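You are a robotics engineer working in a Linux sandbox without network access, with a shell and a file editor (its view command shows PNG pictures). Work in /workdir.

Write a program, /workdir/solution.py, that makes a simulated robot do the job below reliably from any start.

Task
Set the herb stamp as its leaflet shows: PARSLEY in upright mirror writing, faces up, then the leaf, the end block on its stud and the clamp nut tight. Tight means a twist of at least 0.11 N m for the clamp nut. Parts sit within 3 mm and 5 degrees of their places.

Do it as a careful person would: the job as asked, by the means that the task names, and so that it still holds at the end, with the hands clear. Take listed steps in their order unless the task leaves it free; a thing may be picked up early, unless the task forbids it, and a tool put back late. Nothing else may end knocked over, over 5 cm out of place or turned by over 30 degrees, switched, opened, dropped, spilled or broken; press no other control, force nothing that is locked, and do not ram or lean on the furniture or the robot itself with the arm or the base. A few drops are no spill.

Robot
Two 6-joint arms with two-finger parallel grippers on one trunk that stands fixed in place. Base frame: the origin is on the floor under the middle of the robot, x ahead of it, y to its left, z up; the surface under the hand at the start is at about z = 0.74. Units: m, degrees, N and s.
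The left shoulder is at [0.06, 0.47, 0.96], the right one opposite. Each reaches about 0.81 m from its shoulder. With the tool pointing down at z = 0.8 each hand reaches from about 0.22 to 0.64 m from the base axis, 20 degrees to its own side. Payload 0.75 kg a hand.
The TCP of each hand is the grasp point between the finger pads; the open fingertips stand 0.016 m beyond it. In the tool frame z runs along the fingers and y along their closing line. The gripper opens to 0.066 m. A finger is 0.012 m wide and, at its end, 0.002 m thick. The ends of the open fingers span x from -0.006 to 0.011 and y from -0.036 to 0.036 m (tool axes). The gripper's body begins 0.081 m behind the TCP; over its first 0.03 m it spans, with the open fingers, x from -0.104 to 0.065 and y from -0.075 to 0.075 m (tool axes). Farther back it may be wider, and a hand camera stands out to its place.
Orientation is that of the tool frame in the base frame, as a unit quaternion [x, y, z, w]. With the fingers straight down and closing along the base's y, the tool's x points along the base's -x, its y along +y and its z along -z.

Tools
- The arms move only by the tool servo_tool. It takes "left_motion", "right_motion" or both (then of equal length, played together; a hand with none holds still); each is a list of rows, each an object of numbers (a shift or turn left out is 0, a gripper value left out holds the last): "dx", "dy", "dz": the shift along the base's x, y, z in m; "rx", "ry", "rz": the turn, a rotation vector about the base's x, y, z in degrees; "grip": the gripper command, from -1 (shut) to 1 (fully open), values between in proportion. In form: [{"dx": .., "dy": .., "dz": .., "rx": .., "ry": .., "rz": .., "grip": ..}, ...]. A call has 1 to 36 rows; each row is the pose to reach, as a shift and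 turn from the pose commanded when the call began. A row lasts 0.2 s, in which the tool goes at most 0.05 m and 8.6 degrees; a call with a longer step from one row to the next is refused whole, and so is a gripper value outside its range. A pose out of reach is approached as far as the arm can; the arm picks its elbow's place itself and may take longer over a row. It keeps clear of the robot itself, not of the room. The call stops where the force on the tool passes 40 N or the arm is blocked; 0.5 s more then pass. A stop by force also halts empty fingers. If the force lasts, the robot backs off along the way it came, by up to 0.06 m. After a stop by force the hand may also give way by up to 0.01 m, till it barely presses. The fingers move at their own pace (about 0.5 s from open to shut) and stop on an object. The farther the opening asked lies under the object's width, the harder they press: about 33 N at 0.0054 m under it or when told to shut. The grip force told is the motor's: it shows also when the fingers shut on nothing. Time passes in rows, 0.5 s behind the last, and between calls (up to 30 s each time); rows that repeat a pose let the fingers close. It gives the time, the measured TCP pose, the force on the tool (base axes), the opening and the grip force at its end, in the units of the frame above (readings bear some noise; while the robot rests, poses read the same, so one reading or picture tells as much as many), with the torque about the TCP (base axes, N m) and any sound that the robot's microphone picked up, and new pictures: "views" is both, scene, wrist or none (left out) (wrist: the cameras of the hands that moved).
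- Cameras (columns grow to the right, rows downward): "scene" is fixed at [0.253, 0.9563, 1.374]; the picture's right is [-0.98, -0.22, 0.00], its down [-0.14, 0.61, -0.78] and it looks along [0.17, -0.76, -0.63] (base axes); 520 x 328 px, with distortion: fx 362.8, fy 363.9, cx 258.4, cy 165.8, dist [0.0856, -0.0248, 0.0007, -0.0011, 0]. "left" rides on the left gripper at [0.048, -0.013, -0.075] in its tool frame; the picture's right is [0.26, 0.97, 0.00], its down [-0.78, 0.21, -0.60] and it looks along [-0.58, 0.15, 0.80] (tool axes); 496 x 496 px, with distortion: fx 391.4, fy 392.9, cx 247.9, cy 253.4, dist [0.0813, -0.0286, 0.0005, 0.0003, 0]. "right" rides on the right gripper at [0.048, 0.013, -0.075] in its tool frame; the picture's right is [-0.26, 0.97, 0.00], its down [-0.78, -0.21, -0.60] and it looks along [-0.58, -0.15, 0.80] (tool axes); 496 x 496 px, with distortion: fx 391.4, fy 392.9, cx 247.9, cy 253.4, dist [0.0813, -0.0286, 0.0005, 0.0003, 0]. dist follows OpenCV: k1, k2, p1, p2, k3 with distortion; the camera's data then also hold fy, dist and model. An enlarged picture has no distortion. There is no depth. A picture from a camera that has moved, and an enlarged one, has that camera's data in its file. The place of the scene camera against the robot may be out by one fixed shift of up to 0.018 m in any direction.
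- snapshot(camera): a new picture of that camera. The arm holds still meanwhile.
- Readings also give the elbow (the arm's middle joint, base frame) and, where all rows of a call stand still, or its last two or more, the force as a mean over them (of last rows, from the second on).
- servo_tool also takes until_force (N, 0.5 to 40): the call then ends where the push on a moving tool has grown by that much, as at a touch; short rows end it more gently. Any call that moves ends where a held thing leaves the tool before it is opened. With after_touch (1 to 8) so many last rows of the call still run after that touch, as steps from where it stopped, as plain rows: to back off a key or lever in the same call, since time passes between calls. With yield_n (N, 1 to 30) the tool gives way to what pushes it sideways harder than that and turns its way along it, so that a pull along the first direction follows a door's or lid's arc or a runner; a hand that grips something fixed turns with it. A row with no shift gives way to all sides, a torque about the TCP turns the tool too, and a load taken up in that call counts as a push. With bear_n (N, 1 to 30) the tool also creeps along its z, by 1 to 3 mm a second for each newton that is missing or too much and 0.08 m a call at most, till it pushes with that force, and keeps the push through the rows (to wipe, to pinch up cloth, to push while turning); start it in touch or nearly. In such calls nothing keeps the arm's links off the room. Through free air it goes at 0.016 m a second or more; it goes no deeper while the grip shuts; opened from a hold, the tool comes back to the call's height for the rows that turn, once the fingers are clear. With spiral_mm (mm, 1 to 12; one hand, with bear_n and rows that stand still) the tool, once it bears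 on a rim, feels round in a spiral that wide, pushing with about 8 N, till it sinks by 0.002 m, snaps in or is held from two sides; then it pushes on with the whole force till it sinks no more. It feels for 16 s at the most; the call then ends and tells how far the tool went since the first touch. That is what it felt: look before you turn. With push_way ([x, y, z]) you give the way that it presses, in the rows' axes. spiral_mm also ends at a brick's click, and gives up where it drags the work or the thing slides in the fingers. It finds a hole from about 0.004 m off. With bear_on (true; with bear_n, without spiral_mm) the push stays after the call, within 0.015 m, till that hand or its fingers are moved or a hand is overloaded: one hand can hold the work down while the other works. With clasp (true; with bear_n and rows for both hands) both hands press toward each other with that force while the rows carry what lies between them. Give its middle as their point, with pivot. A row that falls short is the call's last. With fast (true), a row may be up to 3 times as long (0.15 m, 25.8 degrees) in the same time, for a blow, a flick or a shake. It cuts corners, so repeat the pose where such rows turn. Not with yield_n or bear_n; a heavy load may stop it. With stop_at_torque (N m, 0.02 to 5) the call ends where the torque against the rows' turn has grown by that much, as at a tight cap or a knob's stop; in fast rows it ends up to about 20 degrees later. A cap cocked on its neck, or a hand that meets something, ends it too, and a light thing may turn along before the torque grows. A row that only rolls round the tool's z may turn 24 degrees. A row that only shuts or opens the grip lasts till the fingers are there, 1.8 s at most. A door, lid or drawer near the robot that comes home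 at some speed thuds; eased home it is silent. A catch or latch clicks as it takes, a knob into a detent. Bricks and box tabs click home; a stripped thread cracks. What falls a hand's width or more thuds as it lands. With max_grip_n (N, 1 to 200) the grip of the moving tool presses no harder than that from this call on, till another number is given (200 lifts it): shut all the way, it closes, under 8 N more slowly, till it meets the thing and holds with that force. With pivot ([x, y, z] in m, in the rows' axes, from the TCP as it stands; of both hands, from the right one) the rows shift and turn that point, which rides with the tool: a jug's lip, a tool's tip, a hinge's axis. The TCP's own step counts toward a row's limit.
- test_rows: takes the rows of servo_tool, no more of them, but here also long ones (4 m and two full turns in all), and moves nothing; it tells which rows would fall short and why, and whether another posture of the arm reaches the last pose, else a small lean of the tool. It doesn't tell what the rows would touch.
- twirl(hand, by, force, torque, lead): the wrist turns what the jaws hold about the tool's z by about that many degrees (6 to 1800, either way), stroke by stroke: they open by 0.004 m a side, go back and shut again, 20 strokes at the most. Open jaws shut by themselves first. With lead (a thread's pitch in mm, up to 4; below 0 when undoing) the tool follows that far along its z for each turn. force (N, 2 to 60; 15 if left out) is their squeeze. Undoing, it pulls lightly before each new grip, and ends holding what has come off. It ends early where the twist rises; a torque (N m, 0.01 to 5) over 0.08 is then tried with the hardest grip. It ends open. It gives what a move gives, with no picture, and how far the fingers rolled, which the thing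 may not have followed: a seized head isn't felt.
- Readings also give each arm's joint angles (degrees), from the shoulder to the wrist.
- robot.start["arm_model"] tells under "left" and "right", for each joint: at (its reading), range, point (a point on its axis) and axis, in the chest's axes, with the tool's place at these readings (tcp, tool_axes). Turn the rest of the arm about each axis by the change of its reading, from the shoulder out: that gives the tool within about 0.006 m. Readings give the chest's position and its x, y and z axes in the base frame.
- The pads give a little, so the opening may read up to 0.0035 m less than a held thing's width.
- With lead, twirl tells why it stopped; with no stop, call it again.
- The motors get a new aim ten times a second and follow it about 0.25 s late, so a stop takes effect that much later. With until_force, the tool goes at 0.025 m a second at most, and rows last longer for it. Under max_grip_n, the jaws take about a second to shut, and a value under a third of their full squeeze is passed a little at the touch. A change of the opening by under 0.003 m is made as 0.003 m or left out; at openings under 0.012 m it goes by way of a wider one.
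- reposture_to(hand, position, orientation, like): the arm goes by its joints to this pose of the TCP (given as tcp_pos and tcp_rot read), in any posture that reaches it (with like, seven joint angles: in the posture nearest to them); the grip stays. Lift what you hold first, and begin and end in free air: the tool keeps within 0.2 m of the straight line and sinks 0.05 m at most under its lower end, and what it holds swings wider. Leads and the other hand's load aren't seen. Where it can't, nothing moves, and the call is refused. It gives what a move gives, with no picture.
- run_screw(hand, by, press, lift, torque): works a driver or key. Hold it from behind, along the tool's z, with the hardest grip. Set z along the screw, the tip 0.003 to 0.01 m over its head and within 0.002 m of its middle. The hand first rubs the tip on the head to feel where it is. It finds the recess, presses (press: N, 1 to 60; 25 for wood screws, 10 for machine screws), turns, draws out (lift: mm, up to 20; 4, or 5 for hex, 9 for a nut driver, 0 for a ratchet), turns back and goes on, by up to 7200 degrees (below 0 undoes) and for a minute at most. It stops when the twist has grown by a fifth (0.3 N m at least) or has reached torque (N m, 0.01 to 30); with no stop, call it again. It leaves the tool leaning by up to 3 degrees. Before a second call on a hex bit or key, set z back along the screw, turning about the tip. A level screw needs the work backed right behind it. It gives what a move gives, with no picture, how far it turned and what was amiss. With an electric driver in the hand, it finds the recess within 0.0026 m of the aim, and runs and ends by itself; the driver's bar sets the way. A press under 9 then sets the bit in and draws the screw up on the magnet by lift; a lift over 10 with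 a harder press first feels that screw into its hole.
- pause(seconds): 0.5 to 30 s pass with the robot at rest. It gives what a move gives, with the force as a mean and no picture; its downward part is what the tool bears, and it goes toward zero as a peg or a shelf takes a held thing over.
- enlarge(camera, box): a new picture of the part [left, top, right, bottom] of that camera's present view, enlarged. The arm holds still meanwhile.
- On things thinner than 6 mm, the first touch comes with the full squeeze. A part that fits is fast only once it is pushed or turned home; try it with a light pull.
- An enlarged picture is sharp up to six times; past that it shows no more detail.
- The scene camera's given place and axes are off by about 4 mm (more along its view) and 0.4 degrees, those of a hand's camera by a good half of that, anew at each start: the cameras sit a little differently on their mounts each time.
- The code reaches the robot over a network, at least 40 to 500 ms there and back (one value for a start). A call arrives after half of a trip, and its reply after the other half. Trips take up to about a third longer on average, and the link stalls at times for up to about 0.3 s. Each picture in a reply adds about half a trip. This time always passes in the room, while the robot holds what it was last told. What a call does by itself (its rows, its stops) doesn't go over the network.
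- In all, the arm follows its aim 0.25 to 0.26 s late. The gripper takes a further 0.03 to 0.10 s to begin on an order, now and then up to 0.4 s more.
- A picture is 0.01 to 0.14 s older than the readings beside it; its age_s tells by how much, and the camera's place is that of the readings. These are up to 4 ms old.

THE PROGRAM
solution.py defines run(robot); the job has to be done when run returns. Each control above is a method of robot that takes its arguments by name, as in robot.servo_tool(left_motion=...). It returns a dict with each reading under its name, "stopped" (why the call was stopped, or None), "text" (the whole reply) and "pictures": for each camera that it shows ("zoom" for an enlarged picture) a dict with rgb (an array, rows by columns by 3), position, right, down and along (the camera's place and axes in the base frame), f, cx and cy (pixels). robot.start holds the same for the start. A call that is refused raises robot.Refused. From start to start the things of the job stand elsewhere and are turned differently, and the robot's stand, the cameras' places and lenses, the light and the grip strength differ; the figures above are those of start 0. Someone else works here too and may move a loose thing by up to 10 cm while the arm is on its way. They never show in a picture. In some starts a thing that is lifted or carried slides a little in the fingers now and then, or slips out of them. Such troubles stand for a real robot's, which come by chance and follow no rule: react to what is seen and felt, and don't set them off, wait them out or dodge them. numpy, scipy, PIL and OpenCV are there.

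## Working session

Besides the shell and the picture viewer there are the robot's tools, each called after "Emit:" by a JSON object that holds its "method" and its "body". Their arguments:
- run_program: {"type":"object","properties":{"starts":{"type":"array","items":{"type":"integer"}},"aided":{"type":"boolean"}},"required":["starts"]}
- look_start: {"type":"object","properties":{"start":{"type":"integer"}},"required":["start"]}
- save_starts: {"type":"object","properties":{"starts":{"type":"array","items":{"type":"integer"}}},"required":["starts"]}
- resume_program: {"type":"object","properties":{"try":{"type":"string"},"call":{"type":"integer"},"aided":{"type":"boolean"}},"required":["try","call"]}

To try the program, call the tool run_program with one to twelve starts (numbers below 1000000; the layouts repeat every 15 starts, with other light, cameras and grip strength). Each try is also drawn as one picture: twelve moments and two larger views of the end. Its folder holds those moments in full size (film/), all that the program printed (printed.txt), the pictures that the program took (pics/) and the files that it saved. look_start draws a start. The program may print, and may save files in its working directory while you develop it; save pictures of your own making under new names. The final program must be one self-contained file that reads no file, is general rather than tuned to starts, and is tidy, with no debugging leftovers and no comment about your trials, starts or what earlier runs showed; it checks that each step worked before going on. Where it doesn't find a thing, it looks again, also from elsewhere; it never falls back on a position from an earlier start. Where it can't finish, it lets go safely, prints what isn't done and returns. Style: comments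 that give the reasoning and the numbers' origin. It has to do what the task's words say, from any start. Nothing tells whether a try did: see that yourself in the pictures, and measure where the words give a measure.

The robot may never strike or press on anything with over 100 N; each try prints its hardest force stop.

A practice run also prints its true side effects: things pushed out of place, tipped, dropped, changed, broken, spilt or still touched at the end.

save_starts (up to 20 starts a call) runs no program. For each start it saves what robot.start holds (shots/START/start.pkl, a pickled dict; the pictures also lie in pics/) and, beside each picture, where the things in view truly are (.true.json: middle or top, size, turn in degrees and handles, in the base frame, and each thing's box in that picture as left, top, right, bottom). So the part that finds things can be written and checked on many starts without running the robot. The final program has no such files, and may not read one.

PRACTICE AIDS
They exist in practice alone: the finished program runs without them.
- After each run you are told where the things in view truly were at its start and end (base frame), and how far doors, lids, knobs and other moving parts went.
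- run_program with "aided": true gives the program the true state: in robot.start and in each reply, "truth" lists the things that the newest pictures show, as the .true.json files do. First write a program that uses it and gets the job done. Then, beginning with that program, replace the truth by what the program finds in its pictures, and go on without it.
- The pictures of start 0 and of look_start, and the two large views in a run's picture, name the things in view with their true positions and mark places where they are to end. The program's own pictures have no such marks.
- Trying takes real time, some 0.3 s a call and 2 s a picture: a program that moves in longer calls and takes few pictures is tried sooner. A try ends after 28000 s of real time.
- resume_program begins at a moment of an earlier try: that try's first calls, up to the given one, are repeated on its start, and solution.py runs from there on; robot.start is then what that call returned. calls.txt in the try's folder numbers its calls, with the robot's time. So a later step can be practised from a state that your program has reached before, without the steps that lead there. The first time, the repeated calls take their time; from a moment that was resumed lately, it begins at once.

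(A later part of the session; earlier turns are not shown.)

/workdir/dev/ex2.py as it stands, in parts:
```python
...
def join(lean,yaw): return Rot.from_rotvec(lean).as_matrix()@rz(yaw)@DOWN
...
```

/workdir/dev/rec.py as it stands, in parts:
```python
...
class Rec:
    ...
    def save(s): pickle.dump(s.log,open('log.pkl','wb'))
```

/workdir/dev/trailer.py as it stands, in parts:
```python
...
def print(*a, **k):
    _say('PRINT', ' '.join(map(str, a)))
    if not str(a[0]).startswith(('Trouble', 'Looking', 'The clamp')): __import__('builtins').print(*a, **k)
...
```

Emit:
{"method": "run_program", "body": {"starts": [609,611,612,613,614,615], "aided": false}}

```text
start 609: the program ran to its end; ended at 1269 s after 472 calls; force stops 0; side effects: none; picture: runs/072_start609/film.png
truly, at the start (base frame, m): stamp holder middle [0.379, -0.039, 0.758], turned 149.0 degrees; letter e block middle [0.616, 0.005, 0.755], turned -88.0 degrees; letter s block middle [0.541, 0.328, 0.755], turned 13.0 degrees; letter a block middle [0.656, 0.106, 0.755], turned 19.0 degrees; letter p block middle [0.687, 0.226, 0.755], turned -81.0 degrees; leaf block middle [0.532, -0.178, 0.755], turned 130.0 degrees; letter y block middle [0.682, 0.293, 0.755], turned -134.0 degrees; letter r block middle [0.349, 0.059, 0.755], turned -47.0 degrees; letter l block middle [0.297, 0.11, 0.755], turned -109.0 degrees; end block middle [0.538, -0.073, 0.748], turned -168.0 degrees; clamp nut middle [0.499, -0.29, 0.746], turned 117.0 degrees; letter f block middle [0.487, 0.213, 0.763], turned -90.0 degrees; letter t block middle [0.539, 0.129, 0.763], turned -90.0 degrees; letter board middle [0.539, 0.15, 0.746], turned -90.0 degrees; letter b block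 middle [0.591, 0.171, 0.763], turned -90.0 degrees; thumb nut middle [0.444, -0.42, 0.747], turned -90.0 degrees
truly, at the end (base frame, m): stamp holder middle [0.377, -0.042, 0.758], turned 147.0 degrees; letter e block middle [0.378, -0.042, 0.763], turned 147.0 degrees; letter s block middle [0.349, -0.024, 0.763], turned 147.0 degrees; letter a block middle [0.32, -0.005, 0.763], turned 147.0 degrees; letter p block middle [0.306, 0.004, 0.763], turned 147.0 degrees; leaf block middle [0.407, -0.061, 0.763], turned 147.0 degrees; letter y block middle [0.392, -0.052, 0.763], turned 147.0 degrees; letter r block middle [0.335, -0.015, 0.763], turned 147.0 degrees; letter l block middle [0.363, -0.033, 0.763], turned 147.0 degrees; end block middle [0.437, -0.08, 0.756], turned 147.0 degrees; clamp nut middle [0.447, -0.087, 0.77], turned -110.0 degrees; bridge bar middle [0.439, -0.555, 0.746], turned -87.0 degrees; ribbon die middle [0.449, -0.71, 0.747], turned -90.0 degrees; clover die middle [0.459, -0.79, 0.747], turned -90.0 degrees; thumb nut middle [0.514, -0.41, 0.747], turned -90.0 degrees; piston middle [0.541, -0.755, 0.753], turned -90.0 degrees
Trouble: the row is not where it was
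The stamp is set, and the clamp nut took a twist of 0.23 N m.

start 611: the program ran to its end; ended at 1165 s after 437 calls; force stops 0; side effects: none; picture: runs/072_start611/film.png
truly, at the start (base frame, m): stamp holder middle [0.517, 0.083, 0.758], turned 9.0 degrees; letter e block middle [0.465, 0.446, 0.755], turned 178.0 degrees; letter s block middle [0.367, 0.085, 0.755], turned -170.0 degrees; letter a block middle [0.768, 0.329, 0.755], turned -155.0 degrees; letter p block middle [0.37, 0.192, 0.755], turned -2.0 degrees; leaf block middle [0.405, 0.243, 0.755], turned 146.0 degrees; letter y block middle [0.638, 0.162, 0.755], turned 153.0 degrees; letter r block middle [0.685, 0.176, 0.755], turned 121.0 degrees; letter l block middle [0.452, 0.328, 0.755], turned 66.0 degrees; end block middle [0.432, -0.015, 0.748], turned 52.0 degrees; clamp nut middle [0.608, -0.041, 0.746], turned -44.0 degrees; letter f block middle [0.537, 0.363, 0.763], turned -90.0 degrees; letter t block middle [0.589, 0.279, 0.763], turned -90.0 degrees; letter board middle [0.589, 0.3, 0.746], turned -90.0 degrees; letter b block middle [0.641, 0.321, 0.763], turned -90.0 degrees; letter v block middle [0.641, 0.237, 0.763], turned -90.0 degrees
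truly, at the end (base frame, m): stamp holder middle [0.459, 0.106, 0.758], turned 43.0 degrees; letter e block middle [0.459, 0.106, 0.763], turned 43.0 degrees; letter s block middle [0.484, 0.129, 0.763], turned 43.0 degrees; letter a block middle [0.509, 0.152, 0.763], turned 43.0 degrees; letter p block middle [0.521, 0.164, 0.763], turned 43.0 degrees; leaf block middle [0.434, 0.083, 0.763], turned 43.0 degrees; letter y block middle [0.447, 0.094, 0.763], turned 43.0 degrees; letter r block middle [0.496, 0.141, 0.763], turned 43.0 degrees; letter l block middle [0.472, 0.117, 0.763], turned 43.0 degrees; end block middle [0.408, 0.058, 0.756], turned 43.0 degrees; clamp nut middle [0.399, 0.049, 0.77], turned 43.0 degrees; ribbon die middle [0.499, -0.56, 0.747], turned -90.0 degrees; clover die middle [0.509, -0.64, 0.747], turned -90.0 degrees; square die middle [0.514, -0.72, 0.747], turned -90.0 degrees; piston middle [0.591, -0.605, 0.753], turned -90.0 degrees; letter f block middle [0.537, 0.363, 0.763], turned -90.0 degrees
The stamp is set, and the clamp nut took a twist of 0.19 N m.

start 612: the program ran to its end; ended at 1225 s after 488 calls; force stops 0; side effects: none; picture: runs/072_start612/film.png
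truly, at the start (base frame, m): stamp holder middle [0.545, -0.031, 0.758], turned -92.0 degrees; letter e block middle [0.662, 0.234, 0.755], turned 157.0 degrees; letter s block middle [0.454, 0.025, 0.755], turned 63.0 degrees; letter a block middle [0.455, -0.022, 0.755], turned -20.0 degrees; letter p block middle [0.341, 0.15, 0.755], turned -166.0 degrees; leaf block middle [0.323, 0.034, 0.755], turned 169.0 degrees; letter y block middle [0.606, 0.086, 0.755], turned 65.0 degrees; letter r block middle [0.509, 0.433, 0.755], turned -37.0 degrees; letter l block middle [0.546, 0.135, 0.755], turned -133.0 degrees; end block middle [0.325, -0.056, 0.748], turned 37.0 degrees; clamp nut middle [0.485, 0.109, 0.746], turned -81.0 degrees; letter f block middle [0.487, 0.313, 0.763], turned -90.0 degrees; letter t block middle [0.539, 0.229, 0.763], turned -90.0 degrees; letter board middle [0.539, 0.25, 0.746], turned -90.0 degrees; letter b block middle [0.591, 0.271, 0.763], turned -90.0 degrees; letter v block middle [0.591, 0.187, 0.763], turned -90.0 degrees
truly, at the end (base frame, m): stamp holder middle [0.496, -0.188, 0.758], turned -55.0 degrees; letter e block middle [0.496, -0.187, 0.763], turned -56.0 degrees; letter s block middle [0.515, -0.215, 0.763], turned -55.0 degrees; letter a block middle [0.535, -0.243, 0.763], turned -55.0 degrees; letter p block middle [0.544, -0.257, 0.763], turned -55.0 degrees; leaf block middle [0.477, -0.159, 0.763], turned -56.0 degrees; letter y block middle [0.486, -0.173, 0.763], turned -56.0 degrees; letter r block middle [0.525, -0.229, 0.763], turned -55.0 degrees; letter l block middle [0.506, -0.201, 0.763], turned -55.0 degrees; end block middle [0.456, -0.13, 0.756], turned -56.0 degrees; clamp nut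 middle [0.449, -0.12, 0.77], turned -150.0 degrees; ribbon die middle [0.449, -0.61, 0.747], turned -90.0 degrees; clover die middle [0.459, -0.69, 0.747], turned -90.0 degrees; bridge bar middle [0.439, -0.455, 0.746], turned -87.0 degrees; square die middle [0.464, -0.77, 0.747], turned -90.0 degrees; piston middle [0.541, -0.655, 0.753], turned -90.0 degrees
The stamp is set, and the clamp nut took a twist of 0.23 N m.

start 613: the program ran to its end; ended at 1234 s after 458 calls; force stops 0; side effects: none; picture: runs/072_start613/film.png
truly, at the start (base frame, m): stamp holder middle [0.496, -0.101, 0.758], turned -26.0 degrees; letter e block middle [0.784, 0.43, 0.755], turned -92.0 degrees; letter s block middle [0.553, 0.041, 0.755], turned -45.0 degrees; letter a block middle [0.784, 0.367, 0.755], turned 99.0 degrees; letter p block middle [0.65, 0.107, 0.755], turned 170.0 degrees; leaf block middle [0.461, 0.216, 0.755], turned 66.0 degrees; letter y block middle [0.508, 0.238, 0.755], turned -39.0 degrees; letter r block middle [0.656, 0.429, 0.755], turned -40.0 degrees; letter l block middle [0.453, 0.283, 0.755], turned 162.0 degrees; end block middle [0.604, 0.162, 0.748], turned 34.0 degrees; clamp nut middle [0.492, 0.109, 0.746], turned -133.0 degrees; thumb nut middle [0.544, -0.27, 0.747], turned -90.0 degrees; thumb nut middle [0.614, -0.26, 0.747], turned -90.0 degrees
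truly, at the end (base frame, m): stamp holder middle [0.366, 0.016, 0.758], turned 31.0 degrees; letter e block middle [0.366, 0.015, 0.763], turned 31.0 degrees; letter s block middle [0.395, 0.033, 0.763], turned 31.0 degrees; letter a block middle [0.424, 0.051, 0.763], turned 31.0 degrees; letter p block middle [0.438, 0.06, 0.763], turned 31.0 degrees; leaf block middle [0.336, -0.002, 0.763], turned 31.0 degrees; letter y block middle [0.351, 0.007, 0.763], turned 31.0 degrees; letter r block middle [0.409, 0.042, 0.763], turned 31.0 degrees; letter l block middle [0.38, 0.024, 0.763], turned 31.0 degrees; end block middle [0.306, -0.021, 0.756], turned 30.0 degrees; clamp nut middle [0.295, -0.027, 0.77], turned 121.0 degrees; ribbon die middle [0.549, -0.56, 0.747], turned -90.0 degrees; clover die middle [0.559, -0.64, 0.747], turned -90.0 degrees; square die middle [0.564, -0.72, 0.747], turned -90.0 degrees; bridge bar middle [0.539, -0.405, 0.746], turned -87.0 degrees; piston middle [0.641, -0.605, 0.753], turned -90.0 degrees
The stamp is set, and the clamp nut took a twist of 0.27 N m.

start 614: the program ran to its end; ended at 976 s after 423 calls; force stops 0; side effects: none; picture: runs/072_start614/film.png
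truly, at the start (base frame, m): stamp holder middle [0.385, 0.156, 0.758], turned 12.0 degrees; letter e block middle [0.388, 0.281, 0.755], turned -21.0 degrees; letter s block middle [0.355, 0.364, 0.755], turned -32.0 degrees; letter a block middle [0.669, 0.466, 0.755], turned 136.0 degrees; letter p block middle [0.632, 0.22, 0.755], turned 3.0 degrees; leaf block middle [0.402, 0.001, 0.755], turned -46.0 degrees; letter y block middle [0.598, 0.116, 0.755], turned -146.0 degrees; letter r block middle [0.295, 0.294, 0.755], turned -87.0 degrees; letter l block middle [0.558, 0.042, 0.755], turned 83.0 degrees; end block middle [0.464, 0.036, 0.748], turned 73.0 degrees; clamp nut middle [0.437, -0.074, 0.746], turned 36.0 degrees; letter f block middle [0.487, 0.413, 0.763], turned -90.0 degrees; letter t block middle [0.539, 0.329, 0.763], turned -90.0 degrees; letter board middle [0.539, 0.35, 0.746], turned -90.0 degrees; thumb nut middle [0.514, -0.21, 0.747], turned -90.0 degrees; letter b block middle [0.591, 0.371, 0.763], turned -90.0 degrees
truly, at the end (base frame, m): stamp holder middle [0.386, 0.158, 0.758], turned 11.0 degrees; letter e block middle [0.385, 0.157, 0.763], turned 11.0 degrees; letter s block middle [0.419, 0.164, 0.763], turned 11.0 degrees; letter a block middle [0.452, 0.17, 0.763], turned 11.0 degrees; letter p block middle [0.469, 0.174, 0.763], turned 11.0 degrees; leaf block middle [0.352, 0.151, 0.763], turned 11.0 degrees; letter y block middle [0.369, 0.154, 0.763], turned 11.0 degrees; letter r block middle [0.436, 0.167, 0.763], turned 11.0 degrees; letter l block middle [0.402, 0.161, 0.763], turned 11.0 degrees; end block middle [0.317, 0.144, 0.756], turned 11.0 degrees; clamp nut middle [0.305, 0.142, 0.77],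 turned 37.0 degrees; clover die middle [0.459, -0.59, 0.747], turned -90.0 degrees; ribbon die middle [0.449, -0.51, 0.747], turned -90.0 degrees; square die middle [0.464, -0.67, 0.747], turned -90.0 degrees; letter f block middle [0.487, 0.413, 0.763], turned -90.0 degrees; piston middle [0.541, -0.555, 0.753], turned -90.0 degrees
Trouble: the clamp nut is not where it was
Looking for the clamp nut
The stamp is set, and the clamp nut took a twist of 0.20 N m.

start 615: the program ran to its end; ended at 1013 s after 413 calls; force stops 0; side effects: none; picture: runs/072_start615/film.png
truly, at the start (base frame, m): stamp holder middle [0.312, 0.168, 0.758], turned -68.0 degrees; letter e block middle [0.596, 0.322, 0.755], turned 114.0 degrees; letter s block middle [0.563, 0.14, 0.755], turned 133.0 degrees; letter a block middle [0.551, 0.321, 0.755], turned -51.0 degrees; letter p block middle [0.635, 0.215, 0.762], turned -150.0 degrees; leaf block middle [0.503, 0.616, 0.755], turned -22.0 degrees; letter y block middle [0.432, 0.089, 0.755], turned 146.0 degrees; letter r block middle [0.49, 0.275, 0.755], turned 113.0 degrees; letter l block middle [0.538, 0.21, 0.755], turned -138.0 degrees; end block middle [0.482, 0.178, 0.748], turned 108.0 degrees; clamp nut middle [0.496, -0.024, 0.746], turned -22.0 degrees; letter t block middle [0.539, 0.429, 0.763], turned -90.0 degrees; letter v block middle [0.591, 0.387, 0.763], turned -90.0 degrees; letter board middle [0.539, 0.45, 0.746], turned -90.0 degrees; letter f block middle [0.487, 0.513, 0.763], turned -90.0 degrees; letter b block middle [0.591, 0.471, 0.763], turned -90.0 degrees
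truly, at the end (base frame, m): stamp holder middle [0.314, 0.168, 0.758], turned -69.0 degrees; letter e block middle [0.314, 0.169, 0.763], turned -69.0 degrees; letter s block middle [0.326, 0.137, 0.763], turned -68.0 degrees; letter a block middle [0.339, 0.106, 0.763], turned -69.0 degrees; letter p block middle [0.345, 0.09, 0.763], turned -69.0 degrees; leaf block middle [0.302, 0.201, 0.763], turned -68.0 degrees; letter y block middle [0.308, 0.185, 0.763], turned -68.0 degrees; letter r block middle [0.332, 0.121, 0.763], turned -68.0 degrees; letter l block middle [0.32, 0.153, 0.763], turned -69.0 degrees; end block middle [0.289, 0.234, 0.756], turned -70.0 degrees; clamp nut middle [0.284, 0.246, 0.77], turned -98.0 degrees; square die middle [0.464, -0.57, 0.747], turned -90.0 degrees; letter f block middle [0.487, 0.513, 0.763], turned -90.0 degrees; clover die middle [0.459, -0.49, 0.747], turned -90.0 degrees; ribbon die middle [0.449, -0.41, 0.747], turned -90.0 degrees; letter t block middle [0.539, 0.429, 0.763], turned -90.0 degrees
The stamp is set, and the clamp nut took a twist of 0.18 N m.
```

```bash
cd /workdir; python - <<'E'
import numpy as np,glob
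from PIL import Image
D={545:(-127,[(448,111),(398,43),(408,57),(418,71),(428,84),(439,98),(449,111),(459,125),(470,139),(491,168),(498,177)]),
547:(92,[(530,-288),(527,-204),(527,-221),(528,-238),(528,-255),(529,-272),(530,-289),(530,-306),(531,-324),(533,-359),(533,-371)]),
550:(-145,[(366,33),(298,-16),(311,-6),(325,3),(339,13),(353,23),(367,33),(381,43),(394,53),(424,74),(434,81)]),
560:(-120,[(371,58),(330,-15),(338,0),(347,14),(355,29),(363,44),(371,59),(380,74),(388,88),(405,120),(412,130)]),
562:(93,[(546,-299),(542,-215),(542,-232),(544,-249),(544,-266),(545,-283),(546,-300),(546,-317),(547,-334),(549,-369),(549,-382)]),
565:(-147,[(367,30),(297,-16),(311,-6),(325,3),(339,12),(353,22),(368,31),(382,40),(396,49),(426,69),(436,76)]),
575:(-118,[(453,128),(414,54),(421,69),(430,84),(438,99),(445,114),(454,129),(462,144),(470,159),(487,191),(493,202)]),
577:(72,[(487,-342),(514,-262),(508,-278),(503,-294),(498,-311),(492,-327),(487,-343),(481,-359),(476,-375),(465,-409),(460,-421)]),
580:(-148,[(379,25),(307,-20),(321,-10),(336,-2),(350,7),(365,16),(379,25),(394,34),(408,44),(439,63),(449,69)]),
592:(93,[(545,-300),(541,-215),(542,-232),(542,-249),(543,-266),(545,-283),(545,-300),(546,-318),(547,-336),(549,-370),(550,-382)]),
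601:(28,[(391,53),(466,92),(451,84),(436,77),(421,68),(406,61),(390,53),(375,45),(360,37),(328,20),(318,15)]),
602:(172,[(382,-100),(299,-88),(316,-90),(332,-93),(349,-95),None,(383,-100),(400,-102),(417,-105),None,(465,-111)]),
603:(35,[(360,34),(429,82),(415,73),(401,63),(387,53),(373,43),(359,33),(345,24),(331,13),(302,-7),(292,-14)]),
604:(53,[(391,-178),(442,-111),(431,-124),(421,-138),(411,-152),(401,-165),(391,-179),(381,-193),(371,-206),(349,-236),(342,-245)]),
606:(-147,[(371,38),(300,-8),(314,1),(328,11),(342,20),(357,29),(371,38),(386,47),(401,57),(431,76),(441,82)]),
608:(93,[(336,83),(331,168),(332,151),(333,134),(334,117),(335,100),(336,83),(337,65),(338,47),(340,12),(341,0)]),
609:(147,[(377,-42),(306,4),(320,-5),(335,-15),(349,-24),(363,-33),(378,-42),(392,-52),(407,-61),(437,-80),(447,-87)]),
611:(43,[(459,106),(521,164),(509,152),(496,141),(484,129),(472,117),(459,106),(447,94),(434,83),(408,58),(399,49)]),
612:(-55,[(496,-188),(544,-257),(535,-243),(525,-229),(515,-215),(506,-201),(496,-187),(486,-173),(477,-159),(456,-130),(449,-120)]),
613:(31,[(366,16),(438,60),(424,51),(409,42),(395,33),(380,24),(366,15),(351,7),(336,-2),(306,-21),(295,-27)]),
614:(11,[(386,158),(469,174),(452,170),(436,167),(419,164),(402,161),(385,157),(369,154),(352,151),(317,144),(305,142)]),
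615:(-69,[(314,168),(345,90),(339,106),(332,121),(326,137),(320,153),(314,169),(308,185),(302,201),(289,234),(284,246)])}
T=[84.5-17*i for i in range(8)]+[-71,-83]
print(' '.join('%d:%.1f'%(s,max(np.linalg.norm(np.array(p)-d[0]-t*np.array([np.cos(np.radians(y)),np.sin(np.radians(y))])) for p,t in zip(d[1:],T) if p)) for s,(y,d) in D.items()))
f=sorted(glob.glob('runs/071_start602/pics/*t.png'))[-1]; Image.open(f).convert('RGB').resize((744,744),Image.LANCZOS).save('tmp/end602.png')
E
cat runs/07[012]_*/printed.txt | sed 's/twist of.*/twist/' | sort | uniq -c | sort -rn; cmp solution.py snap/solution_070.py && cmp solution.py runs/072_start615/solution.py && echo same; grep -n "^import\|^from" solution.py; grep -n -i "truth\|debug\|trial\|open(\|imwrite\|pickle" solution.py; sed -n 1,22p solution.py; rm -rf __pycache__
```

```text
545:1.3 547:1.5 550:1.3 560:1.6 562:1.3 565:1.0 575:1.3 577:1.4 580:1.1 592:1.6 601:1.0 602:1.0 603:1.4 604:1.5 606:1.3 608:1.6 609:1.1 611:1.0 612:1.1 613:1.0 614:1.0 615:1.3
     22 The stamp is set, and the clamp nut took a twist
      9 Looking for the L
      4 Looking for the S
      2 Trouble: the row is not where it was
      2 Trouble: the holder is not where it was
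      2 Trouble: the clamp nut doesn't go on the stud
      2 Trouble: the P is not where it was
      2 Looking for the holder
      2 Looking for the clamp nut
      2 Looking for the P
      1 Trouble: the clamp nut is not where it was
      1 Trouble: the Y is not where it was
      1 Trouble: the S lies otherwise than it seemed to
      1 Trouble: the E stays on the rim
      1 Looking for the Y
same
10:import functools
11:import itertools
13:import cv2
14:import numpy as np
15:from scipy.ndimage import maximum_filter
16:from scipy.spatial.transform import Rotation
"""Sets the herb stamp: PARSLEY and the leaf in the holder, the end block on its stud, the nut tight.

The arms read their poses some degrees wrong. So the table is first looked over with both hands'
cameras, and the joints' errors are worked out from blocks that are seen from several places.
Then the program goes round a loop (Job.step): from what it has seen it decides what is to be done
next, does it, and looks whether it worked. The holder is drawn to where one arm can fill it. A part
that is out of that arm's reach, or lies on its side, is first brought upright to a free spot. Every
close approach is corrected by the hand's camera, and the last millimetres go by feel.
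"""
import functools
import itertools

import cv2
import numpy as np
from scipy.ndimage import maximum_filter
from scipy.spatial.transform import Rotation


class Trouble(Exception):
    """A step went wrong in a way that another look and another try may mend."""
```

View /workdir/tmp/end602.png

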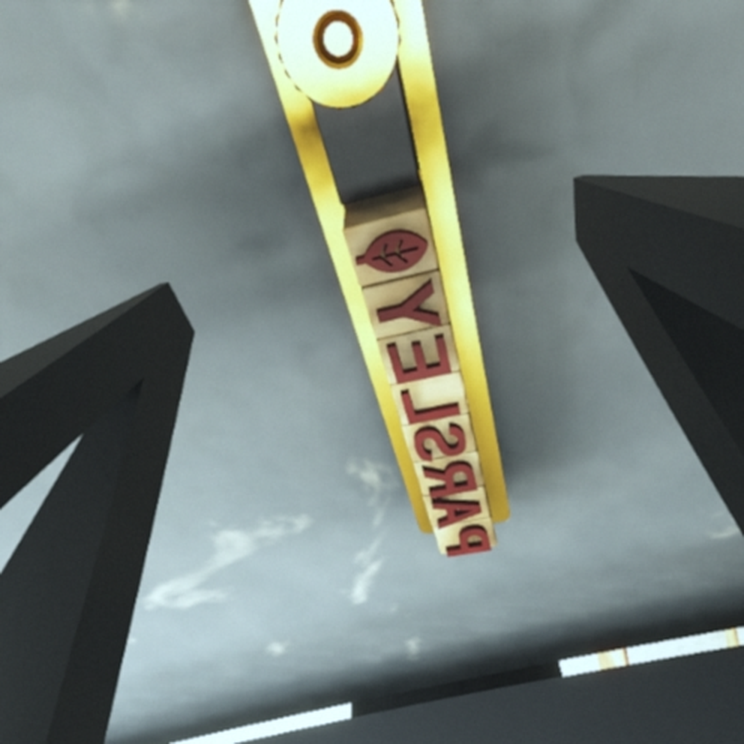

